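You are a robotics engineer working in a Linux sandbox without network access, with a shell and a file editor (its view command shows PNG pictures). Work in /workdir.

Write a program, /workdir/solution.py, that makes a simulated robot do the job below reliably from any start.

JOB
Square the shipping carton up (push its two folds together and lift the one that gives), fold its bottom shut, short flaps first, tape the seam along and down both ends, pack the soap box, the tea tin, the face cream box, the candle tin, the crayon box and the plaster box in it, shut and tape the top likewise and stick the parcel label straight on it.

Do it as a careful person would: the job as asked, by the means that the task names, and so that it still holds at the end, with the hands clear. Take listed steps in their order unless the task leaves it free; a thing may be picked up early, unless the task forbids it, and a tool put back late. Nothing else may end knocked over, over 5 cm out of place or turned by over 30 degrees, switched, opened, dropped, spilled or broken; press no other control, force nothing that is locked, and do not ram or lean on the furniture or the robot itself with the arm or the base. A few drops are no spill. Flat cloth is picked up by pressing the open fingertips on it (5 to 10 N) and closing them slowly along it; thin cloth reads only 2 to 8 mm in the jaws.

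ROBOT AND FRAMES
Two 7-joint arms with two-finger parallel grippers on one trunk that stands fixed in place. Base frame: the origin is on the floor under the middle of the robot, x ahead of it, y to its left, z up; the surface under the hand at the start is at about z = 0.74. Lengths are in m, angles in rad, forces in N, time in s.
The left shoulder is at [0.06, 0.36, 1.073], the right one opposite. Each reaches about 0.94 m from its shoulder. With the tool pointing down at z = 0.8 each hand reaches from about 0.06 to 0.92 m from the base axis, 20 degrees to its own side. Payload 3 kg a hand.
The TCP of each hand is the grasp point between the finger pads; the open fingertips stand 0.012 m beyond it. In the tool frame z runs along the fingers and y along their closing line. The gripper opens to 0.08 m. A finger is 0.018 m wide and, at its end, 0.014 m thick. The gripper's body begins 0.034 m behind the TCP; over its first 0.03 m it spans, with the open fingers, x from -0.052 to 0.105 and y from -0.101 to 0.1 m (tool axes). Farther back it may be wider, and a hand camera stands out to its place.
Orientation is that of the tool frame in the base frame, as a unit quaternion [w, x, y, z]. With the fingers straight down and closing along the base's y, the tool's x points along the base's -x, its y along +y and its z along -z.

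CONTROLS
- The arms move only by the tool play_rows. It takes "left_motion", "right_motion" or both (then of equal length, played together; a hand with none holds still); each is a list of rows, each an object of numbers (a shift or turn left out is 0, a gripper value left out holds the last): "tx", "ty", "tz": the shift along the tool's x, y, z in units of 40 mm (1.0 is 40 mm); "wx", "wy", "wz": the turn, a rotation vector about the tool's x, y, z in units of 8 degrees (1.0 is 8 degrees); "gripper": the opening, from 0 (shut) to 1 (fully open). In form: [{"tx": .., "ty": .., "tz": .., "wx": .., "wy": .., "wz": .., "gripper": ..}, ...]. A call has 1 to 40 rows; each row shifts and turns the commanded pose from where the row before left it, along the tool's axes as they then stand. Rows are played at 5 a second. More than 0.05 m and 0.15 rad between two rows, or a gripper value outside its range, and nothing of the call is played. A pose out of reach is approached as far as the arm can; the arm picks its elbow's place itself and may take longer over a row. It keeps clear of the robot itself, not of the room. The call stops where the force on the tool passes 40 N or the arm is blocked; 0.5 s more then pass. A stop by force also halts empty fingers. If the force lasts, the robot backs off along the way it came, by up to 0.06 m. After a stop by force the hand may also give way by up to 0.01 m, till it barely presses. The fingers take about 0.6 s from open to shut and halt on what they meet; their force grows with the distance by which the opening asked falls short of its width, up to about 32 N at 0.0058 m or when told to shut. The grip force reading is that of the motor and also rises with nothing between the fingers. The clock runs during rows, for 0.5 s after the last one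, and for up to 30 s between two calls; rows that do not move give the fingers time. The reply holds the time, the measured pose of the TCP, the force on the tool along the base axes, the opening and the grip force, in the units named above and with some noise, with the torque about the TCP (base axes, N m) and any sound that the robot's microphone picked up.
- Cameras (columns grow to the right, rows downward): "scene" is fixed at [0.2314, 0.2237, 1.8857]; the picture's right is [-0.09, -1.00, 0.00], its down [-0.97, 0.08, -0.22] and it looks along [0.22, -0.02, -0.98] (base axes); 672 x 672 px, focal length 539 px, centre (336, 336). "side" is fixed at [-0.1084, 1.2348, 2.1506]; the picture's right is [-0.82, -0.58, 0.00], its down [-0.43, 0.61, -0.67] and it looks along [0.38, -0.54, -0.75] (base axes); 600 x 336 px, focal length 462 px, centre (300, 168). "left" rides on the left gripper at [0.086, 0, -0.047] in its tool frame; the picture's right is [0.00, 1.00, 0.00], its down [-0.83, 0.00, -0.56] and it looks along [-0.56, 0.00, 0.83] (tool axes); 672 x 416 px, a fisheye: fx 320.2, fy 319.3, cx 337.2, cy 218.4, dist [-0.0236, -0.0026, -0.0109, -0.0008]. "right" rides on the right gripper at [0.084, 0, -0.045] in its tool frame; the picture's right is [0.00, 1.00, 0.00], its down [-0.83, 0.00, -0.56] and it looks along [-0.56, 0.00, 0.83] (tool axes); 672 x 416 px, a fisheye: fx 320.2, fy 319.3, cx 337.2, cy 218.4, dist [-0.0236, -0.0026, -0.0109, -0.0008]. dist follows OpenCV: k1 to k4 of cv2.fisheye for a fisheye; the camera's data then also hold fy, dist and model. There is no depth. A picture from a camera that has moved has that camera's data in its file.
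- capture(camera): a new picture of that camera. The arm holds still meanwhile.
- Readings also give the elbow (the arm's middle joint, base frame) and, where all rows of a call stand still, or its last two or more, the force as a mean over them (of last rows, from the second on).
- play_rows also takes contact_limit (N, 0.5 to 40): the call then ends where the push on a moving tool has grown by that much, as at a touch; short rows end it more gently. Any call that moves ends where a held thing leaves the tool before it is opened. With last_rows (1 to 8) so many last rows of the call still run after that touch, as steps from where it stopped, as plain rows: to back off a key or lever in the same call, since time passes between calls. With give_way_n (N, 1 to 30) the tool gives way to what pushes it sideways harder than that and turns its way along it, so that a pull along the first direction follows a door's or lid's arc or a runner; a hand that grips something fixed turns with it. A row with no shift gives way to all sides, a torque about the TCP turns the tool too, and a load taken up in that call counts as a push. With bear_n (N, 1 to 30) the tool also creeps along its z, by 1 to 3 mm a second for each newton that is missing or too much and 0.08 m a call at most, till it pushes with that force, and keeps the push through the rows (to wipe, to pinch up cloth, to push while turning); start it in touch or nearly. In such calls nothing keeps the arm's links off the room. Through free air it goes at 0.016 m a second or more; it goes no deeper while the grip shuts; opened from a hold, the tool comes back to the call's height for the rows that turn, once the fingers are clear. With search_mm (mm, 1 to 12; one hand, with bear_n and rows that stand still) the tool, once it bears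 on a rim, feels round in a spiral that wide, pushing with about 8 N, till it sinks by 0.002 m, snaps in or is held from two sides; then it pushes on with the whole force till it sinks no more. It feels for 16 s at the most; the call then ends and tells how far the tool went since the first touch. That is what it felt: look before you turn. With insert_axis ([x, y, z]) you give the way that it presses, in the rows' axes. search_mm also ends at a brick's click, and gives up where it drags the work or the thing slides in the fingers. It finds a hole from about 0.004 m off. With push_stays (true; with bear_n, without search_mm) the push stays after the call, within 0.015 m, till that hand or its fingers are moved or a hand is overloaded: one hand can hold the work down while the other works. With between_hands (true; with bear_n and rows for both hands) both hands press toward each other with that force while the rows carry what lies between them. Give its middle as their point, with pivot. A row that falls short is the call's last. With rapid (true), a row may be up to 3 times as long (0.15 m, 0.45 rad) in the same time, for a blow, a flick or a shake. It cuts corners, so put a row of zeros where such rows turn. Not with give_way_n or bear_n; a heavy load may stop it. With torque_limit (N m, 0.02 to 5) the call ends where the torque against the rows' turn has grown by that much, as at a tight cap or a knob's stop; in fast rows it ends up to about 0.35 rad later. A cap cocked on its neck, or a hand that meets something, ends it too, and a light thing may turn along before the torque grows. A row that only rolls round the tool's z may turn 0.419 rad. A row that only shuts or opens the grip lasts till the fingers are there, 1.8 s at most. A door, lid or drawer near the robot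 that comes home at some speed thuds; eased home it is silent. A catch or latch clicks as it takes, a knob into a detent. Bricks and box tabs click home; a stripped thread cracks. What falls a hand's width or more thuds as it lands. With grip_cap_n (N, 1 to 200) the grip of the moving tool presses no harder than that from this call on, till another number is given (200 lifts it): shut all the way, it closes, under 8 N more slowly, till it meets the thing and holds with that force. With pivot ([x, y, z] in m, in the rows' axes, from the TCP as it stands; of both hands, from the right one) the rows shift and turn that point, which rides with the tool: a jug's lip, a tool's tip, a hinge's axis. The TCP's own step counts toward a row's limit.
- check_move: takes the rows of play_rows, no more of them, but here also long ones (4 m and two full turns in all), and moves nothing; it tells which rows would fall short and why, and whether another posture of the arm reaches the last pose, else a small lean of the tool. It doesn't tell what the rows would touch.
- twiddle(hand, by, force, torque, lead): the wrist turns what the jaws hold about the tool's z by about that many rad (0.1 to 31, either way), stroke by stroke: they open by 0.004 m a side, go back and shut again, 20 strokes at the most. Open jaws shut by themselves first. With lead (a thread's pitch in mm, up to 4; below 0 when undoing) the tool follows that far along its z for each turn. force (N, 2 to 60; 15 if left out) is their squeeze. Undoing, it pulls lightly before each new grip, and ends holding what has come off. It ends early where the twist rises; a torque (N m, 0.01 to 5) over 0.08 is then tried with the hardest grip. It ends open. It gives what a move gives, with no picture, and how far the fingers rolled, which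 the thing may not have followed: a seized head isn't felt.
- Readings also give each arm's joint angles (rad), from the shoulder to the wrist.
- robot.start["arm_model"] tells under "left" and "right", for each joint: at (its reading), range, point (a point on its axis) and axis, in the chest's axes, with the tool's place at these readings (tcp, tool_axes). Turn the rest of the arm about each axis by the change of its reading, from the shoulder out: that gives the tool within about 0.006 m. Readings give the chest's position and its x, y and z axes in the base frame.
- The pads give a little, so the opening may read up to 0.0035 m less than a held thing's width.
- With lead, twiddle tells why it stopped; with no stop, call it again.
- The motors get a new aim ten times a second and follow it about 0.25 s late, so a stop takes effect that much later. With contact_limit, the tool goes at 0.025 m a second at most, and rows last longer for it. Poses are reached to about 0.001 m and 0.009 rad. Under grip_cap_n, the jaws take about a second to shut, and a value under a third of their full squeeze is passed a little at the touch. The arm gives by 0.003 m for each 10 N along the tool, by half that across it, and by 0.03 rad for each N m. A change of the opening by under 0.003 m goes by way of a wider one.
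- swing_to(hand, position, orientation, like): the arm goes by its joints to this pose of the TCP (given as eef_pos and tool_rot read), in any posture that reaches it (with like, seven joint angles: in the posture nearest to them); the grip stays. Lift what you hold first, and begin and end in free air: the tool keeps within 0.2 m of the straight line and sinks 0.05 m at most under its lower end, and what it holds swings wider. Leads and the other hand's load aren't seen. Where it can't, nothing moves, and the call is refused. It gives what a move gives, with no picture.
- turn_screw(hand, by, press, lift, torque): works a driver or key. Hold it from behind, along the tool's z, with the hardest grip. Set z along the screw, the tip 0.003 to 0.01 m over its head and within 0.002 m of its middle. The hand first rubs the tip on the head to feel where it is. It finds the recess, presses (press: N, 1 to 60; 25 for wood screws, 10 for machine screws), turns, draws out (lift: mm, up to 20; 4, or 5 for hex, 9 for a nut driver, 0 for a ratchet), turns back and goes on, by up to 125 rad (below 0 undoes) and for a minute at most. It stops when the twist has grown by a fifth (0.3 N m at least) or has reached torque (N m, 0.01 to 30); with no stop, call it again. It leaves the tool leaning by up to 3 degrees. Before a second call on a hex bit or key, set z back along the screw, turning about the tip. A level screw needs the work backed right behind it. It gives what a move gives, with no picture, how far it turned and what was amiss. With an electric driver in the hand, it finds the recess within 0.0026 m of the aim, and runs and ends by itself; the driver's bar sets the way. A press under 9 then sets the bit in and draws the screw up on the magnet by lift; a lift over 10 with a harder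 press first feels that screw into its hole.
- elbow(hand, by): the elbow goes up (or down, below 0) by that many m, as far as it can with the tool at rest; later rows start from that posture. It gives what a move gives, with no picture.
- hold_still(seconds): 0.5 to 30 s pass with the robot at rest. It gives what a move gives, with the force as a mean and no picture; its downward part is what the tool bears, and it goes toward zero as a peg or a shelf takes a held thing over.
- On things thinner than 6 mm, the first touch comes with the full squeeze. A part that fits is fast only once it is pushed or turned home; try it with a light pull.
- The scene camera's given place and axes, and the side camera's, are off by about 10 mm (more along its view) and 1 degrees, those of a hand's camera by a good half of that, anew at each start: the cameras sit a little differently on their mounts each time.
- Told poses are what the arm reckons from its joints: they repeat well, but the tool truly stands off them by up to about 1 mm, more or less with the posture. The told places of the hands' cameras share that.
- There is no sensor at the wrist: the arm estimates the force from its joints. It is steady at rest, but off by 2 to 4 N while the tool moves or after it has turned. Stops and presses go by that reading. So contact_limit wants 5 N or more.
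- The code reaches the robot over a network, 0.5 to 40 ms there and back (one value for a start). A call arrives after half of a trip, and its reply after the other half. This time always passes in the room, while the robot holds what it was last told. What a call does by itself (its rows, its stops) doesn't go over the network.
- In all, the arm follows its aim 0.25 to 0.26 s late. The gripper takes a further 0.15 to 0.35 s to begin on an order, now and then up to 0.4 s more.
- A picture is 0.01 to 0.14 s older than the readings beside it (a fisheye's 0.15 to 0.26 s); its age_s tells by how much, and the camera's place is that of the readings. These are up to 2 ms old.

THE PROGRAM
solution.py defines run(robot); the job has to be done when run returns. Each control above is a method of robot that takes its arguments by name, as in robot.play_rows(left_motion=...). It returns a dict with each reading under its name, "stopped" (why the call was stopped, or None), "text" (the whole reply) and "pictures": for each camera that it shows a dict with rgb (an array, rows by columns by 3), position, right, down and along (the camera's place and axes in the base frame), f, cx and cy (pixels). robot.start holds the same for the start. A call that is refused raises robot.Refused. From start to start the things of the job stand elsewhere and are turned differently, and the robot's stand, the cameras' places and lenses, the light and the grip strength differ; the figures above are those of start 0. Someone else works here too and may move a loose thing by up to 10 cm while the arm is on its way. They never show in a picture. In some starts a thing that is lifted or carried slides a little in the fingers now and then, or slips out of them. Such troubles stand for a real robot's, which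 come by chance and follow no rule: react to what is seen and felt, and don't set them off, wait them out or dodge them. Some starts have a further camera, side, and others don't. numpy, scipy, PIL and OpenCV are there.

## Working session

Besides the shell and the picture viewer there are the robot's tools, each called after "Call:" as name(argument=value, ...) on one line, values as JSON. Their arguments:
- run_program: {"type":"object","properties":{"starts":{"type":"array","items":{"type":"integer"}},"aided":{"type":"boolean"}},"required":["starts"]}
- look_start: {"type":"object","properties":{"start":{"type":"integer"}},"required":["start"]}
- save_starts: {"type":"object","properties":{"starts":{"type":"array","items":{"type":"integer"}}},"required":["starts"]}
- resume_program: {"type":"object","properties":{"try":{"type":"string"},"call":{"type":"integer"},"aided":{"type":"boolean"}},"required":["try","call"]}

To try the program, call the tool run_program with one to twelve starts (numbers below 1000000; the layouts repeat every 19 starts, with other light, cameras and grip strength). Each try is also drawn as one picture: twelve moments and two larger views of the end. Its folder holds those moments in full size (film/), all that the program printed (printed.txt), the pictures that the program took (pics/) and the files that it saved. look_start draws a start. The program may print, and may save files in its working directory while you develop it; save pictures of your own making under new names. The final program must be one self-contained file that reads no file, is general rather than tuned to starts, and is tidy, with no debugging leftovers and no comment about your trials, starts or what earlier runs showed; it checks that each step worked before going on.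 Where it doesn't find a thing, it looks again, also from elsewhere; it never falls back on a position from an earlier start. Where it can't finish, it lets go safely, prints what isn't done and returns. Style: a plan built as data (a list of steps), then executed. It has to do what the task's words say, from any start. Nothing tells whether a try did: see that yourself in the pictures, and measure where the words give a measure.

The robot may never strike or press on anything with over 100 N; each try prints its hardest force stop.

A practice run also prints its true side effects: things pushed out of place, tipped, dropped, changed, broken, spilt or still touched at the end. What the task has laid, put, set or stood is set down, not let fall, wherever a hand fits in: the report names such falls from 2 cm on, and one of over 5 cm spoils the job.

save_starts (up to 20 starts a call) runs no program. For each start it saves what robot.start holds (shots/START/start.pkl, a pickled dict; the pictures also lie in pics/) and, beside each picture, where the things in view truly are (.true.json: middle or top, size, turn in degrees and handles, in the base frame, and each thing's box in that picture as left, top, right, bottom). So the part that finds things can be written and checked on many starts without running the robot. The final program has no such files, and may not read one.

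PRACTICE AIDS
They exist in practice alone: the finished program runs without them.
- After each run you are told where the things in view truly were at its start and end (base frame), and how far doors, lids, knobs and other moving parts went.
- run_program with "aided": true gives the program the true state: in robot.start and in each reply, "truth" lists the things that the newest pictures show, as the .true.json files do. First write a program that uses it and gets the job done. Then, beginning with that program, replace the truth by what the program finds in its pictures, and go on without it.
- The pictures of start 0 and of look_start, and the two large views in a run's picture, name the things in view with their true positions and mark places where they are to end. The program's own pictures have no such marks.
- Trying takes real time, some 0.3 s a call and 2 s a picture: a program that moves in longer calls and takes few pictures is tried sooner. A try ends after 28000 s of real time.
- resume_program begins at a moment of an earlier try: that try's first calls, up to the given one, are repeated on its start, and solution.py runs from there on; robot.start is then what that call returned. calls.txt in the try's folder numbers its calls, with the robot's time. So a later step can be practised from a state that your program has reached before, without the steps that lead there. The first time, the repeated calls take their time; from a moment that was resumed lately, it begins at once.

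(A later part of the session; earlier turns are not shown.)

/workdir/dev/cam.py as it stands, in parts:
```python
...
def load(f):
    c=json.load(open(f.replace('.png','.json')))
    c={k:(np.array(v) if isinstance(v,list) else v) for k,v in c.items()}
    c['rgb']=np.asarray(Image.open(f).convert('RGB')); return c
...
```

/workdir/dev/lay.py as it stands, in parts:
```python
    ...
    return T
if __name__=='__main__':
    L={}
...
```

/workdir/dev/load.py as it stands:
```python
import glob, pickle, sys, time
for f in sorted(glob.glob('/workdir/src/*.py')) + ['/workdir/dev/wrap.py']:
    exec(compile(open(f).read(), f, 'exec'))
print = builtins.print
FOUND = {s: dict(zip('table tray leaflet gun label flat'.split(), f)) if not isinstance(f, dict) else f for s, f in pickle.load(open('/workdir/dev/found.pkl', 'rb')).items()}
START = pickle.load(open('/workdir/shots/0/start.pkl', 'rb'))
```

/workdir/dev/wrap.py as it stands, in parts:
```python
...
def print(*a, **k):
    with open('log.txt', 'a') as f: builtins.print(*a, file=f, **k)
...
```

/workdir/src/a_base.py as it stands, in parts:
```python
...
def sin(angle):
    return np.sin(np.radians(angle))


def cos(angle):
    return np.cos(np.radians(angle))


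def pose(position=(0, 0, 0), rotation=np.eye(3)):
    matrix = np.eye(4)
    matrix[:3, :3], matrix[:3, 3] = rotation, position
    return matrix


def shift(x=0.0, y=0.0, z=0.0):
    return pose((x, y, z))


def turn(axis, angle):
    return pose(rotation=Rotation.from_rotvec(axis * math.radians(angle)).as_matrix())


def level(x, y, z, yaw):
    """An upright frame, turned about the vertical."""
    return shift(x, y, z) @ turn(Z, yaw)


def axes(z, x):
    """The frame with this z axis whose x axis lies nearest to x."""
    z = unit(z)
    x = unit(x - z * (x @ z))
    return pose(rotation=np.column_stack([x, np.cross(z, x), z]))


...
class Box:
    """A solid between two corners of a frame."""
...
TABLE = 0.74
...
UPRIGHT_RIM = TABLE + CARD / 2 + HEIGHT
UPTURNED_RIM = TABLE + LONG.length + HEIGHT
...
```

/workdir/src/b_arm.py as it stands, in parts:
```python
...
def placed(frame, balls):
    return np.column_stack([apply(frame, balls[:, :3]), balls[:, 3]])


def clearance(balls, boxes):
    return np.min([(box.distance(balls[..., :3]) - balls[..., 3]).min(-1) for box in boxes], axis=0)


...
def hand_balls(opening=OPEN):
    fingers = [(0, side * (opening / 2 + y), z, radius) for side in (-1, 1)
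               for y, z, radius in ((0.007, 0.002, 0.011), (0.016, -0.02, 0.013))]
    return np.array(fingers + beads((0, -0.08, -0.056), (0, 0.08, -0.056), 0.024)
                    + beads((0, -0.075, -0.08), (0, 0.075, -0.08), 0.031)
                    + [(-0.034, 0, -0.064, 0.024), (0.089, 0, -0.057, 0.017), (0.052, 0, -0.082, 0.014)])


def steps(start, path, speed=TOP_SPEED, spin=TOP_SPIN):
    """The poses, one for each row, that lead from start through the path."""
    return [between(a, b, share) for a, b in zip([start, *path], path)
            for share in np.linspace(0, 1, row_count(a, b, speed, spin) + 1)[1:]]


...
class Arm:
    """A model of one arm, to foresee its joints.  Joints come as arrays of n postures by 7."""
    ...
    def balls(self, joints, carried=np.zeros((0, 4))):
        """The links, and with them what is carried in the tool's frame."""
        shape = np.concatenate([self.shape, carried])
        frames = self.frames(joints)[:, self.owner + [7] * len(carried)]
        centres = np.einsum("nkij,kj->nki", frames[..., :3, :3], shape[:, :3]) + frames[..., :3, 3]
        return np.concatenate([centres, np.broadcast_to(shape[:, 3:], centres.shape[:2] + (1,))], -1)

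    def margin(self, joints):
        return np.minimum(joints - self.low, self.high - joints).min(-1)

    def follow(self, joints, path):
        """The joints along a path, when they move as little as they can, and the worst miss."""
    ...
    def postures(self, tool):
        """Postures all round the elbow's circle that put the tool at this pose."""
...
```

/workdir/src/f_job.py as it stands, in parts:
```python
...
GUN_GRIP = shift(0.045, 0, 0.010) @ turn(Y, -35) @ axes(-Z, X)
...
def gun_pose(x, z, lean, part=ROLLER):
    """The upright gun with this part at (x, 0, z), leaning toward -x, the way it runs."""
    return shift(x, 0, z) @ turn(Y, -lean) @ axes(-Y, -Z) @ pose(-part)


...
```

View /workdir/pics/a.png

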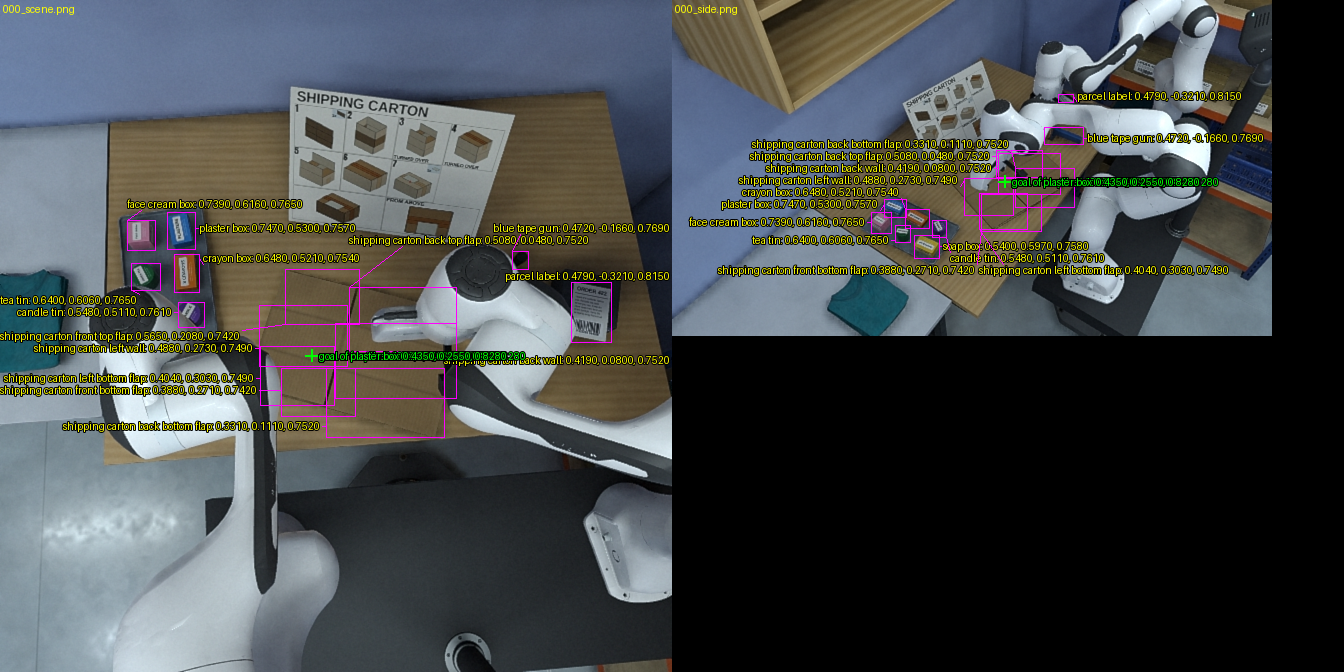

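```bash
cd /workdir && cat runs/029_start12/log.txt | cut -c1-200; cat dev/kin.py | head -80; python3 - <<'E'
import pickle
s=pickle.load(open('/workdir/shots/0/start.pkl','rb'))
for h in ('left','right'): print(s['arm_model'][h]['range'])
print(s.keys())
E
```

```text
12
  #1 play21 t=4.9 L(0.400,0.600,1.100) F(-1,0,-1) o80 R(0.536,-0.211,0.879) F(3,6,-1) o80 | bw=178 C[0.573, 0.151, 0.742] -93/0 
[[ 0.342  0.176 -0.119  2.447 -1.854  0.201 -0.963]]
0.46 0.84 -65 : row 9, 10 (row 9: the arm would meet the robot's body; short by 0.01
0.46 0.84 -58 every row is in reach
0.46 0.84 -50 : row 8, 9, 10 (row 8: the arm would meet the robot's body; short by 0
0.46 0.84 -40 : row 8, 9, 10 (row 8: joint 4, 5, 7 at its end (1 is at the shoulder)
0.46 0.84 -30 : row 7, 8, 9, 10 (row 7: joint 4 at its end (1 is at the shoulder); s
0.46 0.93 -65 every row is in reach
0.46 0.93 -58 every row is in reach
0.46 0.93 -50 : row 10 (row 10: the arm would meet the robot's body; short by 0.069 
0.46 0.93 -40 : row 7, 8, 9, 10 (row 7: joint 4 at its end (1 is at the shoulder); s
0.46 0.93 -30 : row 7, 8, 9, 10 (row 7: joint 4 at its end (1 is at the shoulder); s
0.52 0.84 -65 : row 9, 10 (row 9: the arm would meet the robot's body; short by 0.01
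0.52 0.84 -58 every row is in reach
0.52 0.84 -50 every row is in reach
0.52 0.84 -40 : row 8, 9, 10 (row 8: joint 4, 5 at its end (1 is at the shoulder); s
0.52 0.84 -30 : row 8, 9, 10 (row 8: joint 4, 7 at its end (1 is at the shoulder); s
0.52 0.93 -65 : row 10 (row 10: the arm would meet the robot's body; short by 0.018 
0.52 0.93 -58 every row is in reach
0.52 0.93 -50 every row is in reach
0.52 0.93 -40 : row 10 (row 10: the arm would meet the robot's body; short by 0.066 
0.52 0.93 -30 : row 1, 8, 9, 10 (row 1: the arm is stretched; short by 0.03 m and 0.
0.58 0.84 -65 : row 8, 9, 10 (row 8: the arm would meet the robot's body; short by 0
0.58 0.84 -58 : row 10 (row 10: the arm would meet the robot's body; short by 0.04 m
0.58 0.84 -50 : row 10 (row 10: joint 2, 5 at its end (1 is at the shoulder); short 
0.58 0.84 -40 : row 1, 2, 8, 9, 10 (row 1: the arm is stretched; short by 0.019 m an
0.58 0.84 -30 : row 1, 2, 3, 8, 9, 10 (row 1: the arm is stretched; short by 0.094 m
0.58 0.93 -65 : row 9, 10 (row 9: the arm would meet the robot's body; short by 0.01
0.58 0.93 -58 every row is in reach
0.58 0.93 -50 every row is in reach
0.58 0.93 -40 : row 1, 2, 8, 9, 10 (row 1: the arm is stretched; short by 0.055 m an
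0.58 0.93 -30 : row 1, 2, 3, 8, 9, 10 (row 1: the arm is stretched; short by 0.116 m
0.62 0.84 -65 : row 7, 8, 9, 10 (row 7: joint 6 at its end (1 is at the shoulder); s
0.62 0.84 -58 : row 9, 10 (row 9: the arm would meet the robot's body; short by 0.00
0.62 0.84 -50 : row 10 (row 10: joint 2, 5 at its end (1 is at the shoulder); short 
0.62 0.84 -40 : row 1, 2, 3, 8, 9, 10 (row 1: the arm is stretched; short by 0.086 m
0.62 0.84 -30 : row 1, 2, 3, 4, 8, 9, 10 (row 1: the arm is stretched; short by 0.13
0.62 0.93 -65 every row is in reach
0.62 0.93 -58 : row 10 (row 10: the arm would meet the robot's body; short by 0.01 m
0.62 0.93 -50 : row 1 (row 1: the arm is stretched; short by 0.019 m and 0.105 rad; 
0.62 0.93 -40 : row 1, 2, 3, 8, 9, 10 (row 1: the arm is stretched; short by 0.111 m
0.62 0.93 -30 : row 1, 2, 3, 4 (row 1: the arm is stretched; short by 0.158 m and 0.
dict_keys(['stopped', 'text', 'right hand would fall short', 'truth', 'pictures'])
"""offline Panda model (standard DH) in the readings' joint convention"""
import numpy as np, math
from scipy.spatial.transform import Rotation as Rot
LO=np.array([-2.86234,-1.72788,-2.86234,.10472,-2.86234,-.57596,-3.64774]);HI=np.array([2.86234,1.72788,2.86234,3.03687,2.86234,3.12414,2.07694])
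DH=[(0,0,0),(0,0,-1),(0,.316,1),(.0825,0,1),(-.0825,.384,-1),(0,0,1),(.088,0,1)]
SG={'right':np.array([1,1,1,-1,1,-1,1.]),'left':np.array([-1,1,-1,-1,-1,-1,-1.])}
def frames(h,q):
    m=1 if h=='right' else -1
    s=SG[h]*q+np.array([0,0,0,0,0,math.pi,m*math.pi/4])
    T=np.eye(4);T[:3,3]=[.06,-.36*m,1.073];out=[]
    for (a,d,al),t in zip(DH,s):
        c,sn=math.cos(t),math.sin(t);ca=1-abs(al)
        T=T@np.array([[c,-sn,0,a],[sn*ca,c*ca,-al,-al*d],[sn*al,c*al,ca,ca*d],[0,0,0,1]]);out.append(T)
    t=math.pi-m*math.pi/4;c,sn=math.cos(t),math.sin(t)
    out.append(T@np.array([[c,-sn,0,0],[sn,c,0,0],[0,0,1,.207],[0,0,0,1]]))
    return np.array(out)
def jac(h,F):
    z=F[:7,:3,2]*SG[h][:,None];return np.vstack([np.cross(z,F[7,:3,3]-F[:7,:3,3]).T,z.T])
def err(T,G):
    R=G[:3,:3]@T[:3,:3].T;w=np.array([R[2,1]-R[1,2],R[0,2]-R[2,0],R[1,0]-R[0,1]])/2
    s=np.linalg.norm(w);a=math.atan2(s,(np.trace(R)-1)/2)
    return np.r_[G[:3,3]-T[:3,3],w*(a/s if s>1e-9 else 1)]
def ik(h,q,G,it=30,pull=None,k=0.):
    q=np.array(q,float)
    for i in range(it):
        F=frames(h,q);e=err(F[7],G)
        if np.abs(e).max()<1e-4 and (pull is None or i>=it//2):break
        J=jac(h,F);w=np.ones(7)
        for _ in range(3):
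            Jw=J*w;Ji=(w[:,None]*Jw.T)@np.linalg.inv(Jw@Jw.T+1e-4*np.eye(6));d=Ji@e
            if pull is not None and i<it//2:
                n=w*k*(pull(q) if callable(pull) else pull-q);d=d+n-Ji@(J@n)
            bad=((q+d>HI)|(q+d<LO))&(w>0)
            if not bad.any():break
            w[bad]=0
        d*=min(1,.3/(np.abs(d).max()+1e-9));q=np.clip(q+d,LO,HI)
    e=err(frames(h,q)[7],G)
    return q,np.linalg.norm(e[:3])+.2*np.linalg.norm(e[3:])
def line(a,b,r,n=None):
    a,b=np.array(a,float),np.array(b,float);n=n or int(np.linalg.norm(a-b)/r*1.5)+2
    return [np.r_[a+(b-a)*s,r] for s in np.linspace(0,1,n)]
LINKS=[line((0,0,-.3),(0,0,-.05),.07),line((0,0,-.07),(0,0,.07),.06)+line((0,-.07,.03),(0,-.16,0),.06),line((0,0,-.14),(0,0,-.07),.06)+line((.03,.03,-.04),(.08,.05,0),.056),line((0,0,-.06),(0,0,.06),.056)+line((-.04,.04,.03),(-.0825,.1,0),.056),
 line((0,0,-.28),(0,0,-.21),.056)+line((0,.06,-.17),(0,.085,-.05),.032)+line((0,.04,0),(0,.08,0),.05),line((0,0,-.01),(0,0,.015),.048)+line((.088,.04,0),(.088,-.015,0),.045),line((0,0,.03),(0,0,.075),.043)+line((.03,.03,.082),(.05,.05,.082),.024)]
LINKS=[np.array(l) for l in LINKS]
def spheres(h,q):
    F=frames(h,q)
    return np.vstack([np.c_[l[:,:3]@F[i,:3,:3].T+F[i,:3,3],l[:,3],np.full(len(l),i+1)] for i,l in enumerate(LINKS)])
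def pose(p,R=np.eye(3)):
    T=np.eye(4);T[:3,:3]=R;T[:3,3]=p;return T
def box(name,lo,hi,T=np.eye(4)):
    lo,hi=np.array(lo,float),np.array(hi,float);return (name,T@pose((lo+hi)/2),np.abs(hi-lo)/2)
def ry(d):return Rot.from_euler('y',d,degrees=True).as_matrix()
def hand(T,op):
    B=[box('body',(-.02,-.101,-.034),(.02,.101,-.06)),box('body',(-.026,-.101,-.048),(.026,.101,-.07)),box('body',(-.031,-.101,-.06),(.031,.101,-.103)),box('block',(-.052,-.016,-.045),(-.02,.016,-.085)),
       box('cam',(-.012,)*3,(.012,)*3,pose((.089,0,-.057),ry(-34))),box('stalk',(-.032,-.004,-.004),(.032,.004,.004),pose((.052,0,-.082),ry(-25)))]
    for s in (-1,1):
        B+=[box('tip',(-.009,s*op/2,-.008),(.009,s*(op/2+.014),.012)),box('finger',(-.01,s*(op/2+.01),-.016),(.01,s*(op/2+.02),-.008)),box('finger',(-.0105,s*(op/2+.008),-.034),(.0105,s*(op/2+.026),-.016))]
    return [(n,T@M,s) for n,M,s in B]
_P={}
def pts(b,step=.005):
    k=tuple(np.round(b[2],4))
    if k not in _P:
        ax=[np.linspace(-s,s,int(2*s/step)+2) for s in b[2]];G=np.stack(np.meshgrid(*ax,indexing='ij'),-1).reshape(-1,3)
        _P[k]=G[(np.abs(np.abs(G)-b[2])<1e-9).sum(1)>=2]
    return _P[k]@b[1][:3,:3].T+b[1][:3,3]
def sdf(b,P):
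    d=np.abs((P-b[1][:3,3])@b[1][:3,:3])-b[2];return np.linalg.norm(np.maximum(d,0),axis=-1)+np.minimum(d.max(-1),0)
def dist(As,Bs,far=.05):
    best=(far,'','')
    for a in As:
        for b in Bs:
            if max(sdf(b,a[1][:3,3])-np.linalg.norm(a[2]),sdf(a,b[1][:3,3])-np.linalg.norm(b[2]))>best[0]:continue
            d=min(sdf(b,pts(a)).min(),sdf(a,pts(b)).min())
            if d<best[0]:best=(round(float(d),4),a[0],b[0])
    return best
def sdist(S,Bs,far=.05):
    best=(far,'','')
    for b in Bs:
        d=sdf(b,S[:,:3])-S[:,3];i=d.argmin()
        if d[i]<best[0]:best=(round(float(d[i]),4),'link%d'%S[i,4],b[0])
[[-2.86234, 2.86234], [-1.72788, 1.72788], [-2.86234, 2.86234], [0.10472, 3.03687], [-2.86234, 2.86234], [-0.57596, 3.12414], [-3.64774, 2.07694]]
[[-2.86234, 2.86234], [-1.72788, 1.72788], [-2.86234, 2.86234], [0.10472, 3.03687], [-2.86234, 2.86234], [-0.57596, 3.12414], [-3.64774, 2.07694]]
dict_keys(['stopped', 'text', 't', 'left_eef_pos', 'left_tool_rot', 'left_force', 'left_torque', 'left_opening', 'left_gripper_force', 'left_joint angles', 'left_elbow', 'right_eef_pos', 'right_tool_rot', 'right_force', 'right_torque', 'right_opening', 'right_gripper_force', 'right_joint angles', 'right_elbow', 'chest position', 'chest axes', 'pictures', 'arm_model'])
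```

```bash
mkdir -p /tmp/w && cd /workdir && cat > /tmp/w/g1.py <<'E'
exec(open('/workdir/dev/load.py').read())
arm = Arm('right', START['arm_model']['right'], START['chest position'])
table=[Box(shift(z=TABLE), (-0.3, -1, -0.2), (1.3, 1.5, 0))]
def path(C, grip, l0=-33, l1=53, down=-.078):
    A=((.15, .05, l0), (.14, -.065, l0), (.13, .01, l0), (.07, .01, -25), (.02, .01, -10), (-.03, .01, 10), (-.08, .01, 30), (-.12, .01, l1-3), (-.13, 0, l1),(-.13, down, l1))
    P=[C@gun_pose(*a)@grip for a in A]
    return [P[0]]+steps(P[0],P[1:])
def best(P):
    ends=arm.postures(P[0])
    if not len(ends): return None
    ends=ends[::len(ends)//50+1]
    trail,miss=arm.follow(ends,P)
    links=arm.balls(trail.reshape(-1,7))[:,len(arm.LINKS[0])+4:]
    room=clearance(links,table).reshape(trail.shape[:2]).min(0)
    m=arm.margin(trail).min(0)
    sc=np.minimum(m,(room-.01)*10)-50*np.maximum(miss-.002,0)
    k=sc.argmax(); return sc[k],trail[:,k],(sc>.02).sum()
if __name__=='__main__':
  for rim in (UPRIGHT_RIM,UPTURNED_RIM):
    print('rim',rim)
    ds=range(-140,-29,10)
    print('     ',' '.join(f'{d:7d}' for d in ds))
    for R in (.46,.52,.58,.64,.70,.76,.82):
        row=[]
        for d in ds:
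            az=40; C=level(.06+R*cos(az),-.36+R*sin(az),rim,az+d)
            b=best(path(C,GUN_GRIP))
            row.append('   -   ' if b is None else f'{max(b[0],-.99):4.2f}/{b[2]:<2d}'.replace('0.','.').rjust(7))
        print(R,' '.join(row))
  for R,d in ((.52,-55),(.62,-60),(.66,-70),(.7,-85)):
    C=level(.06+R*cos(40),-.36+R*sin(40),UPRIGHT_RIM,40+d); b=best(path(C,GUN_GRIP)); print(R,d,b[0]); print(b[1][::4].round(2))
E
time python3 /tmp/w/g1.py
```

```text
rim 0.84375
         -140    -130    -120    -110    -100     -90     -80     -70     -60     -50     -40     -30
0.46    -    -.36/0   .10/8   .21/9   .18/5   .09/1   .06/2   .19/3   .09/5   .02/1  -.99/0  -.99/0 
0.52 -.99/0   .02/1   .21/3   .34/8   .20/4   .09/1   .17/1   .29/3   .05/2   .02/0  -.99/0  -.99/0 
0.58 -.99/0   .03/1   .23/3   .35/8   .19/5   .21/2   .17/1   .04/5   .07/1   .01/0     -       -   
0.64 -.99/0  -.99/0   .21/6   .33/7   .40/6   .14/5   .05/2   .14/1   .05/4     -       -       -   
0.7 -.99/0  -.99/0  -.96/0   .35/8   .37/7   .16/7   .08/9   .19/2     -       -       -       -   
0.76 -.99/0  -.99/0  -.99/0  -.86/0   .38/14  .30/23  .27/22    -       -       -       -       -   
0.82 -.99/0  -.99/0  -.99/0  -.99/0  -.29/0   .34/33  .25/18    -       -       -       -       -   
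rim 0.9269999999999999
         -140    -130    -120    -110    -100     -90     -80     -70     -60     -50     -40     -30
0.46 -.99/0   .02/1   .15/5   .23/13  .29/22  .27/24  .25/32  .20/23  .20/7   .06/1  -.99/0  -.99/0 
0.52 -.99/0   .10/7   .28/5   .29/12  .36/11  .30/12  .22/13  .34/10  .31/7   .14/11 -.72/0     -   
0.58 -.99/0   .12/2   .20/5   .21/3   .41/3   .31/2   .17/3   .42/7   .28/4   .12/7     -       -   
0.64 -.99/0  -.99/0   .07/2   .20/7   .51/25  .39/23  .35/15  .34/6   .15/8     -       -       -   
0.7 -.99/0  -.99/0  -.97/0   .06/2   .56/5   .41/12  .25/6   .30/4     -       -       -       -   
0.76 -.99/0  -.99/0  -.99/0  -.42/0   .57/35  .53/36  .42/32    -       -       -       -       -   
0.82 -.99/0  -.99/0  -.99/0  -.99/0   .16/30  .61/28    -       -       -       -       -       -   
0.52 -55 0.06578868505419244
[[-0.41  0.68  0.73  1.58  0.74  1.06 -1.22]
 [-0.4   0.76  0.72  1.66  0.76  0.96 -1.34]
 [-0.6   0.31  0.96  2.14  1.09  0.78 -1.63]
 [-0.54 -0.47  1.07  2.55  1.79  0.89 -2.06]
 [-0.05 -0.99  1.23  2.81  2.35  0.6  -2.22]
 [ 0.16 -1.32  1.71  2.72  2.79  0.21 -2.28]]
0.62 -60 0.03240104024980761
[[-0.22  0.88  0.65  1.25  0.68  1.02 -1.07]
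 [-0.23  0.94  0.66  1.34  0.7   0.92 -1.19]
 [-0.37  0.54  0.86  1.88  0.94  0.61 -1.44]
 [-0.54  0.22  1.28  2.22  1.58  0.23 -2.09]
 [-0.45 -0.38  1.44  2.35  2.68  0.24 -2.93]
 [-0.3  -1.29  1.72  2.39  2.8   0.22 -2.41]]
0.66 -70 0.13668094034853207
[[ 0.86  1.05 -1.15  1.36  2.01  1.58 -1.18]
 [ 0.89  1.11 -1.09  1.43  2.06  1.54 -1.29]
 [ 1.39  0.89 -1.3   1.86  1.99  1.33 -1.47]
 [ 2.01  0.89 -1.53  2.17  2.08  0.92 -1.69]
 [ 2.45  1.17 -1.52  2.25  2.26  0.48 -1.77]
 [ 2.58  1.4  -1.31  2.11  2.22  0.06 -1.7 ]]
0.7 -85 0.08984239868884192
[[-0.8   1.5   1.52  1.66 -0.98  0.52  0.05]
 [-0.79  1.58  1.41  1.68 -1.04  0.42  0.03]
 [-0.7   1.14  1.26  1.89 -1.34  0.17  0.55]
 [-0.44  0.67  1.14  1.94 -1.99  0.25  1.35]
 [-0.06  0.54  1.13  2.01 -2.01  0.78  1.31]
 [ 0.42  0.71  0.96  1.9  -2.08  1.28  1.14]]
real	0m4.174s
user	0m4.273s
sys	0m0.074s
```

```bash
cd /workdir && cat > /tmp/w/g2.py <<'E'
exec(open('/workdir/dev/load.py').read())
arm = Arm('right', START['arm_model']['right'], START['chest position'])
larm = Arm('left', START['arm_model']['left'], START['chest position'])
table=[Box(shift(z=TABLE), (-0.5, -1, -0.2), (1.3, 1.5, 0)), Box(pose(),(-.2,-.05,.7),(-.11,.05,2)), Box(pose(),(-.03,.27,.7),(.15,.45,1.16))]
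def path(C, grip, l0=-33, l1=53, down=-.078):
    A=((.15, .05, l0), (.14, -.065, l0), (.13, .01, l0), (.07, .01, -25), (.02, .01, -10), (-.03, .01, 10), (-.08, .01, 30), (-.12, .01, l1-3), (-.13, 0, l1),(-.13, down, l1),(-.16,down,38))
    P=[C@gun_pose(*a)@grip for a in A]
    return [P[0]]+steps(P[0],P[1:])
def best(P,rack):
    ends=arm.postures(P[0])
    if not len(ends): return None
    ends=ends[np.linspace(0,len(ends)-1,60).astype(int)]
    trail,miss=arm.follow(ends,P)
    links=arm.balls(trail.reshape(-1,7),hand_balls())[:,len(arm.LINKS[0])+4:]
    room=clearance(links,table+[Box(pose(),(-1,rack,0),(1.3,-2,2))]).reshape(trail.shape[:2]).min(0)
    m=arm.margin(trail).min(0)
    rate=np.abs(np.diff(trail,axis=0)).max((0,2))
    sc=np.minimum(m,(room-.02)*10)-50*np.maximum(miss-.002,0)
    k=sc.argmax(); return sc[k],trail[:,k],(sc>.05).sum(),rate[k]
if __name__=='__main__':
 for tilt in (0,20,35,50):
  grip=shift(0.045, 0, np.interp(tilt,(0,35),(-.016,.010))) @ turn(Y, -tilt) @ axes(-Z, X)
  print('tilt',tilt)
  ys=range(-80,11,10)
  print('            ',' '.join(f'{d:7d}' for d in ys))
  for cx,cy,rack in ((.42,.12,-.45),(.47,.08,-.5),(.47,.2,-.5),(.53,.05,-.55),(.55,.17,-.55),(.62,0,-.6),(.63,.12,-.6)):
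    for rim in (UPRIGHT_RIM,):
        row=[]
        for yaw in ys:
            b=best(path(level(cx,cy,rim,yaw),grip),rack)
            row.append('   -   ' if b is None or b[0]<0 else f'{b[0]:4.2f}/{b[2]:<2d}'.replace('0.','.').rjust(7))
        print(f'{cx:.2f} {cy:.2f} {rim:.1f}',' '.join(row))
E
time python3 /tmp/w/g2.py; python3 - <<'E'
import pickle,numpy as np
L=pickle.load(open('/workdir/dev/layouts.pkl','rb'))
for s in range(19):
    T=L[s]; g=T.get('blue tape gun'); c=T.get('shipping carton') or T.get('shipping carton inside'); l=T.get('parcel label')
    its=[T[n]['centre'][:2] for n in T if n.endswith(('box','tin'))]
    print(s,'gun',g and g.get('handles'),g and g['yaw'],'C',c.get('centre'),c['yaw'],'label',l and l['centre'],'tray',np.mean(its,0).round(2), round(min(i[1] for i in its),2))
E
```

```text
tilt 0
                 -80     -70     -60     -50     -40     -30     -20     -10       0      10
0.42 0.12 0.8    -       -       -       -       -       -       -       -       -       -   
0.47 0.08 0.8    -       -       -       -       -       -       -       -       -     .07/1 
0.47 0.20 0.8    -       -       -       -       -       -       -       -       -       -   
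0.53 0.05 0.8    -       -       -       -       -       -       -       -     .05/0     -   
0.55 0.17 0.8    -       -       -       -       -       -       -       -       -       -   
0.62 0.00 0.8    -       -       -       -       -       -       -       -       -       -   
0.63 0.12 0.8    -       -       -       -       -       -       -       -       -       -   
tilt 20
                 -80     -70     -60     -50     -40     -30     -20     -10       0      10
0.42 0.12 0.8    -       -       -       -       -       -       -       -       -       -   
0.47 0.08 0.8    -       -       -       -       -       -       -       -       -       -   
0.47 0.20 0.8    -       -       -       -       -       -       -       -       -       -   
0.53 0.05 0.8    -       -       -       -       -       -       -       -       -       -   
0.55 0.17 0.8    -       -       -       -       -       -       -       -       -       -   
0.62 0.00 0.8    -       -     .03/0     -       -       -       -       -       -       -   
0.63 0.12 0.8    -       -     .03/0   .07/2     -       -       -       -       -       -   
tilt 35
                 -80     -70     -60     -50     -40     -30     -20     -10       0      10
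0.42 0.12 0.8    -       -       -       -       -       -       -       -       -       -   
0.47 0.08 0.8    -       -       -       -       -       -       -       -       -       -   
0.47 0.20 0.8    -       -       -       -       -       -       -       -       -       -   
0.53 0.05 0.8    -       -       -       -       -       -       -       -       -       -   
0.55 0.17 0.8    -       -       -       -       -       -       -       -       -       -   
0.62 0.00 0.8  .02/0   .01/0     -       -       -       -       -       -       -       -   
0.63 0.12 0.8    -       -       -       -     .07/1   .01/0     -       -       -       -   
tilt 50
                 -80     -70     -60     -50     -40     -30     -20     -10       0      10
0.42 0.12 0.8    -       -       -       -       -       -       -       -       -       -   
0.47 0.08 0.8    -       -       -       -       -       -       -       -       -       -   
0.47 0.20 0.8    -       -       -       -       -       -       -       -       -       -   
0.53 0.05 0.8    -       -       -       -       -       -       -       -       -       -   
0.55 0.17 0.8    -       -       -       -       -       -       -       -       -       -   
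0.62 0.00 0.8  .04/0   .25/2   .25/5   .07/2     -       -       -       -       -       -   
0.63 0.12 0.8    -       -     .33/24  .20/40    -       -       -       -       -       -   
0 gun [[0.38, -0.188, 0.769]] 3.0 C [0.477, 0.24, 0.742] -110.0 label [0.479, -0.321, 0.815] tray [0.64 0.56] 0.51
1 gun [[0.371, -0.195, 0.769]] 5.0 C [0.384, 0.177, 0.742] -74.0 label [0.494, -0.325, 0.815] tray [0.51 0.55] 0.45
2 gun [[0.522, -0.371, 0.769]] -4.0 C [0.635, 0.01, 0.742] -85.0 label [0.625, -0.524, 0.815] tray [0.51 0.34] 0.23
3 gun [[0.585, -0.333, 0.769]] 11.0 C [0.599, 0.059, 0.742] -82.0 label [0.691, -0.48, 0.815] tray [0.65 0.39] 0.28
4 gun [[0.566, -0.275, 0.769]] -1.0 C [0.602, 0.167, 0.742] -97.0 label [0.722, -0.429, 0.815] tray [0.77 0.46] 0.41
5 gun [[0.504, -0.142, 0.769]] 0.0 C [0.583, 0.26, 0.742] -90.0 label [0.632, -0.28, 0.815] tray [0.74 0.59] 0.49
6 gun [[0.404, -0.242, 0.769]] 0.0 C [0.483, 0.16, 0.742] -90.0 label [0.532, -0.38, 0.815] tray [0.55 0.5 ] 0.41
7 gun [[0.449, -0.22, 0.769]] 1.0 C [0.531, 0.157, 0.742] -74.0 label [0.61, -0.374, 0.815] tray [0.6  0.48] 0.38
8 gun [[0.453, -0.236, 0.769]] 2.0 C [0.512, 0.142, 0.742] -85.0 label [0.589, -0.378, 0.815] tray [0.56 0.45] 0.39
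9 gun [[0.402, -0.2, 0.769]] -8.0 C [0.456, 0.243, 0.742] -77.0 label [0.528, -0.365, 0.815] tray [0.7  0.51] 0.46
10 gun [[0.473, -0.289, 0.769]] 2.0 C [0.53, 0.096, 0.742] -68.0 label [0.575, -0.427, 0.815] tray [0.69 0.4 ] 0.34
11 gun [[0.484, -0.108, 0.769]] -2.0 C [0.617, 0.268, 0.742] -90.0 label [0.598, -0.27, 0.815] tray [0.66 0.61] 0.5
12 gun [[0.491, -0.205, 0.769]] -9.0 C [0.573, 0.151, 0.742] -93.0 label [0.641, -0.369, 0.815] tray [0.75 0.44] 0.38
13 gun [[0.504, -0.192, 0.769]] 0.0 C [0.583, 0.21, 0.742] -90.0 label [0.632, -0.33, 0.815] tray [0.82 0.52] 0.41
14 gun [[0.454, -0.142, 0.769]] 0.0 C [0.533, 0.26, 0.742] -90.0 label [0.582, -0.28, 0.815] tray [0.53 0.57] 0.47
15 gun None None C [0.521, 0.142, 0.742] -74.0 label [0.532, -0.429, 0.815] tray [0.61 0.44] 0.37
16 gun None None C [0.383, 0.131, 0.742] -74.0 label [0.496, -0.378, 0.815] tray [0.5  0.46] 0.39
17 gun [[0.57, -0.251, 0.769]] -3.0 C [0.579, 0.1, 0.742] -69.0 label [0.675, -0.432, 0.815] tray [0.71 0.46] 0.37
18 gun [[0.35, -0.179, 0.769]] 3.0 C [0.377, 0.271, 0.742] -3.0 label [0.474, -0.378, 0.815] tray [0.56 0.54] 0.47
real	0m13.866s
user	0m13.891s
sys	0m0.076s
```

```bash
cd /workdir && cat > /tmp/w/g3.py <<'E'
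exec(open('/workdir/dev/load.py').read())
arm = Arm('right', START['arm_model']['right'], START['chest position'])
table=[Box(shift(z=TABLE), (-0.5, -1, -0.2), (1.3, 1.5, 0)), Box(pose(),(-.2,-.05,.7),(-.11,.05,2)), Box(pose(),(-.01,.29,.7),(.13,.43,1.16))]
def path(C, grip, l0=-33, l1=52, down=-.07):
    A=((.15, .03, l0), (.135, -.055, l0), (.13, .01, l0), (.07, .01, -25), (.02, .01, -10), (-.03, .01, 10), (-.08, .01, 30), (-.12, .01, l1-3), (-.13, 0, l1),(-.13, down, l1),(-.14,down,38))
    P=[C@gun_pose(*a)@grip for a in A]
    return [P[0]]+steps(P[0],P[1:])
def best(P,rack):
    ends=arm.postures(P[0])
    if not len(ends): return None
    ends=ends[np.linspace(0,len(ends)-1,80).astype(int)]
    trail,miss=arm.follow(ends,P)
    links=arm.balls(trail.reshape(-1,7))[:,len(arm.LINKS[0])+4:]
    room=clearance(links,table+[Box(pose(),(-1,rack,0),(1.3,-2,2))]).reshape(trail.shape[:2]).min(0)
    m=arm.margin(trail).min(0)
    rate=np.abs(np.diff(trail,axis=0)).max((0,2))
    sc=np.minimum(m+.01,(room-.02)*10)-50*np.maximum(miss-.002,0)
    k=sc.argmax(); return sc[k],trail[:,k],(sc>0).sum(),rate[k]
if __name__=='__main__':
 for tilt in (0,35,50):
  grip=shift(0.045, 0, np.interp(tilt,(0,35),(-.016,.010))) @ turn(Y, -tilt) @ axes(-Z, X)
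  print('tilt',tilt, 'hand low', min(clearance(placed(p,hand_balls(.022)),table[:1]) for p in path(level(.5,0,UPRIGHT_RIM,0),grip)))
  ys=range(-80,21,10)
  print('             ',' '.join(f'{d:7d}' for d in ys))
  for cx,cy,rack in ((.42,.02,-.5),(.48,.02,-.5),(.48,.1,-.5),(.48,.2,-.5),(.55,-.03,-.55),(.55,.07,-.45),(.55,.17,-.55),(.6,-.06,-.6),(.62,.03,-.6),(.63,.12,-.45),(.63,.2,-.45),(.68,.1,-.6)):
    for rim in (UPRIGHT_RIM,):
        row=[]
        for yaw in ys:
            b=best(path(level(cx,cy,rim,yaw),grip),rack)
            row.append('   -   ' if b is None or b[0]<0 else f'{b[0]:4.2f}/{b[2]:<2d}'.replace('0.','.').rjust(7))
        print(f'{cx:.2f} {cy:5.2f} {rim:.1f}',' '.join(row))
E
time python3 /tmp/w/g3.py
```

```text
tilt 0 hand low 0.0866292286603928
                  -80     -70     -60     -50     -40     -30     -20     -10       0      10      20
0.42  0.02 0.8    -       -       -       -       -       -       -       -       -       -       -   
0.48  0.02 0.8    -       -       -       -       -       -       -       -     .03/1     -       -   
0.48  0.10 0.8    -       -       -       -       -       -       -       -     .03/4   .08/5     -   
0.48  0.20 0.8    -       -       -       -       -       -       -       -       -       -       -   
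0.55 -0.03 0.8    -       -       -       -       -       -       -     .05/3   .08/4     -       -   
0.55  0.07 0.8    -       -       -       -       -       -       -       -       -       -       -   
0.55  0.17 0.8    -       -       -       -       -       -       -       -       -       -       -   
0.60 -0.06 0.8    -       -       -       -       -       -       -     .12/4     -       -       -   
0.62  0.03 0.8    -       -       -       -       -       -       -       -       -       -       -   
0.63  0.12 0.8    -       -       -       -       -       -       -       -       -       -       -   
0.63  0.20 0.8    -       -       -       -       -       -       -       -       -       -       -   
0.68  0.10 0.8    -       -       -       -       -       -       -       -       -       -       -   
tilt 35 hand low 0.1094643941332506
                  -80     -70     -60     -50     -40     -30     -20     -10       0      10      20
0.42  0.02 0.8    -       -       -       -       -       -       -       -       -       -       -   
0.48  0.02 0.8    -       -       -       -       -       -       -       -       -       -       -   
0.48  0.10 0.8    -       -       -       -       -       -       -       -       -       -       -   
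0.48  0.20 0.8    -       -       -       -       -       -       -       -       -       -       -   
0.55 -0.03 0.8    -       -       -       -       -       -       -       -       -       -       -   
0.55  0.07 0.8    -       -       -       -       -       -       -       -       -       -       -   
0.55  0.17 0.8    -       -       -       -       -       -       -       -       -       -       -   
0.60 -0.06 0.8    -       -       -       -       -       -       -       -       -       -       -   
0.62  0.03 0.8  .04/12  .03/8     -     .03/2     -       -       -       -       -       -       -   
0.63  0.12 0.8    -       -     .05/13    -       -       -       -       -       -       -       -   
0.63  0.20 0.8    -       -       -     .05/25    -       -       -       -       -       -       -   
0.68  0.10 0.8    -       -     .07/32  .24/72  .15/7     -       -       -       -       -       -   
tilt 50 hand low 0.11610012180523566
                  -80     -70     -60     -50     -40     -30     -20     -10       0      10      20
0.42  0.02 0.8    -       -       -       -       -       -       -       -       -       -       -   
0.48  0.02 0.8    -       -       -       -       -       -       -       -       -       -       -   
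0.48  0.10 0.8    -       -       -       -       -       -       -       -       -       -       -   
0.48  0.20 0.8    -       -       -       -       -       -     .00/1     -       -       -       -   
0.55 -0.03 0.8    -       -       -       -       -       -       -       -       -       -       -   
0.55  0.07 0.8    -       -       -       -       -       -       -       -       -       -       -   
0.55  0.17 0.8    -       -       -       -       -       -       -       -       -       -       -   
0.60 -0.06 0.8  .08/10    -       -       -       -       -       -       -       -       -       -   
0.62  0.03 0.8    -     .35/22  .58/14  .43/20  .38/29    -       -       -       -       -       -   
0.63  0.12 0.8    -       -     .25/20  .16/5     -       -       -       -       -       -       -   
0.63  0.20 0.8    -       -       -     .16/10  .14/25    -       -       -       -       -       -   
0.68  0.10 0.8    -       -     .55/63  .75/75    -       -       -       -       -       -       -   
real	0m15.879s
user	0m16.033s
sys	0m0.036s
```

```bash
cd /workdir && cat dev/lib0.py; ls runs; for d in 020 021 022 023; do ls -d runs/${d}_*; tail -3 runs/${d}_*/calls.txt | cut -c1-150; tail -4 runs/${d}_*/solution.py | cut -c1-150; done; cat dev/e14.py
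```

```text
import math
import time
import cv2
import numpy as np
from scipy.spatial.transform import Rotation as Rot

TABLE = 0.74
X, Y, Z = np.eye(3)
HANDS = ("left", "right")
A = lambda *v: np.array(v, float)
rad = math.radians

def unit(v):
    v = np.asarray(v, float)
    return v / np.linalg.norm(v)

def turn(axis, deg):
    return Rot.from_rotvec(unit(axis) * rad(deg)).as_matrix()

def frame(z, x):
    z = unit(z); x = unit(np.asarray(x, float) - z * np.dot(x, z))
    return np.column_stack([x, np.cross(z, x), z])

def pose(p, R=np.eye(3)):
    T = np.eye(4); T[:3, :3] = R; T[:3, 3] = p
    return T

inv = np.linalg.inv
DOWN = frame(-Z, -X)

def between(a, b, s):
    w = Rot.from_matrix(a[:3, :3].T @ b[:3, :3]).as_rotvec()
    return pose(a[:3, 3] + s * (b[:3, 3] - a[:3, 3]), a[:3, :3] @ Rot.from_rotvec(w * s).as_matrix())

def gap(a, b):
    return np.linalg.norm(a[:3, 3] - b[:3, 3]), Rot.from_matrix(a[:3, :3].T @ b[:3, :3]).magnitude()

def row(a, b):
    d = inv(a) @ b
    v = np.r_[d[:3, 3] / 0.04, Rot.from_matrix(d[:3, :3]).as_rotvec() / rad(8)]
    return dict(zip(("tx", "ty", "tz", "wx", "wy", "wz"), map(float, v)))

STRICT = True
class Halt(Exception): pass
def run(robot):
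    try: main(robot)
    except Halt: pass

class Rig:
    def __init__(self, robot):
        self.robot = robot
        self.last = robot.start
        self.aim = {h: self.at(h) for h in HANDS}
    def at(self, h):
        w, x, y, z = self.last[h + "_tool_rot"]
        return pose(self.last[h + "_eef_pos"], Rot.from_quat([x, y, z, w]).as_matrix())
    def force(self, h):
        return np.array(self.last[h + "_force"])
    def joints(self, h):
        return np.array(self.last[h + "_joint angles"])
    def move(self, left=None, right=None, speed=0.2, spin=0.65, grip=None, **kw):
        ways = {h: ([w] if isinstance(w, np.ndarray) else list(w)) for h, w in (("left", left), ("right", right)) if w is not None}
        n = max(len(w) for w in ways.values())
        cur = {h: self.aim[h] for h in ways}
        steps = []
        for i in range(n):
            nxt = {h: w[min(i, len(w) - 1)] for h, w in ways.items()}
            k = max(1, max(math.ceil(max(gap(cur[h], nxt[h])[0] / (speed * .2), gap(cur[h], nxt[h])[1] / (spin * .2)) - 1e-6) for h in ways))
            steps += [{h: between(cur[h], nxt[h], (j + 1) / k) for h in ways} for j in range(k)]
            cur = nxt
        for i in range(0, len(steps), 40):
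            rows = {h: [] for h in ways}
            for s in steps[i:i + 40]:
                for h in ways:
                    r = row(self.aim[h], s[h])
                    if grip is not None and h in grip: r["gripper"] = grip[h] / 0.08
                    rows[h].append(r); self.aim[h] = s[h]
            self.last = self.robot.play_rows(**{h + "_motion": r for h, r in rows.items()}, **kw)
            if self.last["stopped"]:
                print("STOP", self.last["stopped"])
                for h in ways: self.aim[h] = self.at(h)
                if STRICT and not kw: self.say(); truth(self); self.shot('side'); raise Halt
                return False
        return True
    def grip(self, h, w, **kw):
        self.last = self.robot.play_rows(**{h + "_motion": [{"gripper": w / .08}]}, **kw)
        return self.last[h + "_opening"]
    def swing(self, h, T, like=None):
        x, y, z, w = Rot.from_matrix(T[:3, :3]).as_quat()
        kw = {} if like is None else {"like": [float(v) for v in like]}
        self.last = self.robot.swing_to(hand=h, position=T[:3, 3].tolist(), orientation=[w, x, y, z], **kw)
        self.aim[h] = self.at(h)
    def still(self, s=0.5):
        self.last = self.robot.hold_still(seconds=s)
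    def shot(self, cam):
        r = self.robot.capture(camera=cam)
        self.last = dict(self.last, truth=r.get("truth"))
        return r["pictures"][cam]
    def say(self, tag=""):
        for h in HANDS:
            g = gap(self.at(h), self.aim[h])
            print(f"{tag} t={self.last['t']:.1f} {h[0]} p={np.round(self.at(h)[:3,3],4)} err={g[0]*1000:.1f}mm/{math.degrees(g[1]):.1f} F={np.round(self.force(h),1)} op={self.last[h+'_opening']} q={np.round(self.joints(h),2)}")

CAM = pose([0.085, 0, -0.046], np.column_stack([[0, 1, 0], [-0.829, 0, -0.559], [-0.559, 0, 0.829]]))
def look_pose(eye, target, down):
    z = unit(np.asarray(target, float) - eye)
    d = unit(np.asarray(down, float) - z * np.dot(down, z))
    T = pose(eye, np.column_stack([np.cross(d, z), d, z])) @ inv(CAM)
    return pose(T[:3, 3], Rot.from_matrix(T[:3, :3]).as_matrix())

def truth(g, tag='', full=False):
    T = {e['name'].replace('shipping carton', 'C'): e for e in g.last.get('truth') or []}
    s = ' '.join(f"{''.join(w[0] for w in n.split()[1:])}={e['now']:g}" for n, e in sorted(T.items()) if 'now' in e)
    c = T.get('C') or T.get('C inside')
    c = c and (c.get('centre', c.get('top')), c['yaw'], c.get('tilt'))
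    print(f"{tag} t={g.last['t']:.1f} | {s} | {c} | FL={np.round(g.force('left'),1)} FR={np.round(g.force('right'),1)}", *[l for l in g.last['text'].split('\n') if 'sound' in l or 'heard' in l])
    return T
np.set_printoptions(suppress=True, linewidth=200)
import builtins
def print(*a, **k):
    with open('log.txt', 'a') as f: builtins.print(*a, file=f, **k)

def flat_pose(g):
    T = {e['name']: e for e in g.last['truth']}
    c = T['shipping carton inside']; e = turn(Z, c['yaw']) @ X
    if 'shipping carton' in T: C = A(*T['shipping carton']['centre'][:2], TABLE)
    else: C = A(*c['top'][:2], TABLE) + np.cross(Z, e) * 0.0445
    if 'shipping carton back wall' in T: e = unit(A(*T['shipping carton back wall']['pivot'][:2], TABLE) - C)
    return C, e

def wall(g):
    T = {e['name'][16:]: e for e in g.last['truth']}
    for n in ('left wall', 'right wall'):
        if n in T: return T[n]['now']
    return 180 - T['back wall']['now']
def shift(T, v): return pose(v) @ T

def thing(g, name):
    for e in g.last.get('truth') or []:
        if e['name'] == name: return e
def side(e, sg, s, phi=0, beta=50):
    d = turn(e, phi) @ -Z
    z = -sg * e * math.cos(rad(beta)) + d * math.sin(rad(beta))
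    return pose(sg * e * s, frame(z, sg * e)) @ pose([.009, 0, -.012])
def both(g, f, args, **kw):
    return g.move(left=[f(-1, *np.atleast_1d(a)) for a in args], right=[f(1, *np.atleast_1d(a)) for a in args], **kw)
GRIP = pose([.045, 0, -.016], DOWN)
def gun(p, t, lam):
    u = -Z * math.cos(rad(lam)) - t * math.sin(rad(lam)); v = -t * math.cos(rad(lam)) + Z * math.sin(rad(lam))
    return pose(p, np.column_stack([u, v, np.cross(u, v)])) @ pose([-.235, .033, 0]) @ GRIP
002_start6
003_start6
004_start6
005_start0
005_start1
005_start12
005_start17
005_start18
005_start2
006_start13
007_start13
008_start13
009_start13
010_start13
011_start13
012_start13
013_start13
014_start13
015_start13
016_start13
017_start13
018_start13
019_start13
020_start13
021_start13
022_start13
023_start13
024_start13
025_start19
025_start20
025_start21
025_start22
025_start23
025_start24
025_start25
025_start26
025_start27
025_start28
025_start29
025_start30
026_start12
026_start18
026_start4
026_start6
027_start12
027_start18
027_start4
027_start6
028_start12
028_start4
028_start6
029_start12
029_start4
029_start6
029_start8
runs/020_start13
117 176.4 s play_rows
118 179.2 s play_rows
119 179.2 s capture
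        g.move(right=P(s, .008, -25), speed=.06); rep(f'top {s}')
    g.say(); g.shot('side'); g.shot('scene')
    g.move(left=shift(g.aim['left'], Z * .06), speed=.06); rep('left up')
    g.move(left=look_pose(c + A(.02, .2, .15), c + A(.06, 0, 0), Z)); rep('look'); g.shot('left')
runs/021_start13
119 181.1 s play_rows
120 184.9 s play_rows
121 184.9 s capture
    g.move(right=B(.16, -.04, 30), speed=.05); rep('away'); g.shot('side')
    g.move(left=shift(H, Z * .08))
    g.move(left=look_pose(c + A(-.2, .2, .08), c + A(-.13, 0, -.03), Z)); rep('look'); g.shot('left')
    g.move(left=[shift(H, Z * .12 + Y * .1), look_pose(c + A(.22, .16, .09), c + A(.12, 0, -.03), Z)]); rep('look'); g.shot('left')
runs/022_start13
134 200.2 s capture
135 202.7 s play_rows
136 202.7 s capture
    g.move(right=B(.16, -.04, 30), speed=.05); rep('away'); g.shot('side')
    g.move(left=shift(H, Z * .08))
    g.move(left=look_pose(c + A(-.2, .2, .08), c + A(-.13, 0, -.03), Z)); rep('look'); g.shot('left')
    g.move(left=[shift(H, Z * .12 + Y * .1), look_pose(c + A(.22, .16, .09), c + A(.12, 0, -.03), Z)]); rep('look'); g.shot('left')
runs/023_start13
107 168.8 s play_rows
108 170.3 s play_rows
109 170.3 s capture
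        if rep('up'): break
        g.move(right=P(-.15, -.012, lam))
    print({k: v for k, v in g.last.items() if k not in ('truth', 'pictures')})
    g.shot('side')
def main(robot):
    g = Rig(robot)
    L = A(.632, -.33, .815); d = X
    def rep(tag): print(tag, g.last['t'], g.force('right'), g.force('left'), g.last['right_opening'], thing(g, 'parcel label'), [l for l in g.last['text'].split('\n') if 'heard' in l])
    g.move(left=look_pose(A(.70, .14, 1.0), A(.9, .1, .86), Z), right=pose([.5, -.33, 1.0], DOWN)); g.shot('left')
    def H(p, rho=38): return pose(p, frame(d * math.cos(rad(rho)) - Z * math.sin(rad(rho)), np.cross(d, Z)))
    P = H(L - d * .050)
    g.move(right=[shift(P, -d * .04 + Z * .05), shift(P, -d * .03 + Z * .003)], left=look_pose(L + A(-.05, .25, .15), L + A(-.03, 0, .02), Z), grip={'right': .036}); g.say()
    g.move(right=shift(P, Z * .003 - d * .004), speed=.05); rep('at'); g.shot('left'); g.shot('right')
    g.grip('right', 0); rep('shut'); g.shot('left')
    for k in (.02, .05, .11):
        g.move(right=shift(P, -d * k + Z * (.003 + k * .15)), speed=.06); rep(f'pull {k}')
    g.shot('left'); g.shot('right')
    # on to the flat carton
    B = A(.489, .04, .7535); d = Y
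    g.move(left=look_pose(B + A(.2, .15, .12), B + A(0, -.03, .02), Z), right=H(B - d * .05 + Z * .15)); rep('over'); g.shot('left')
    g.move(right=H(B - d * .05 + Z * .04, 50), speed=.08); rep('low'); g.shot('left')
```

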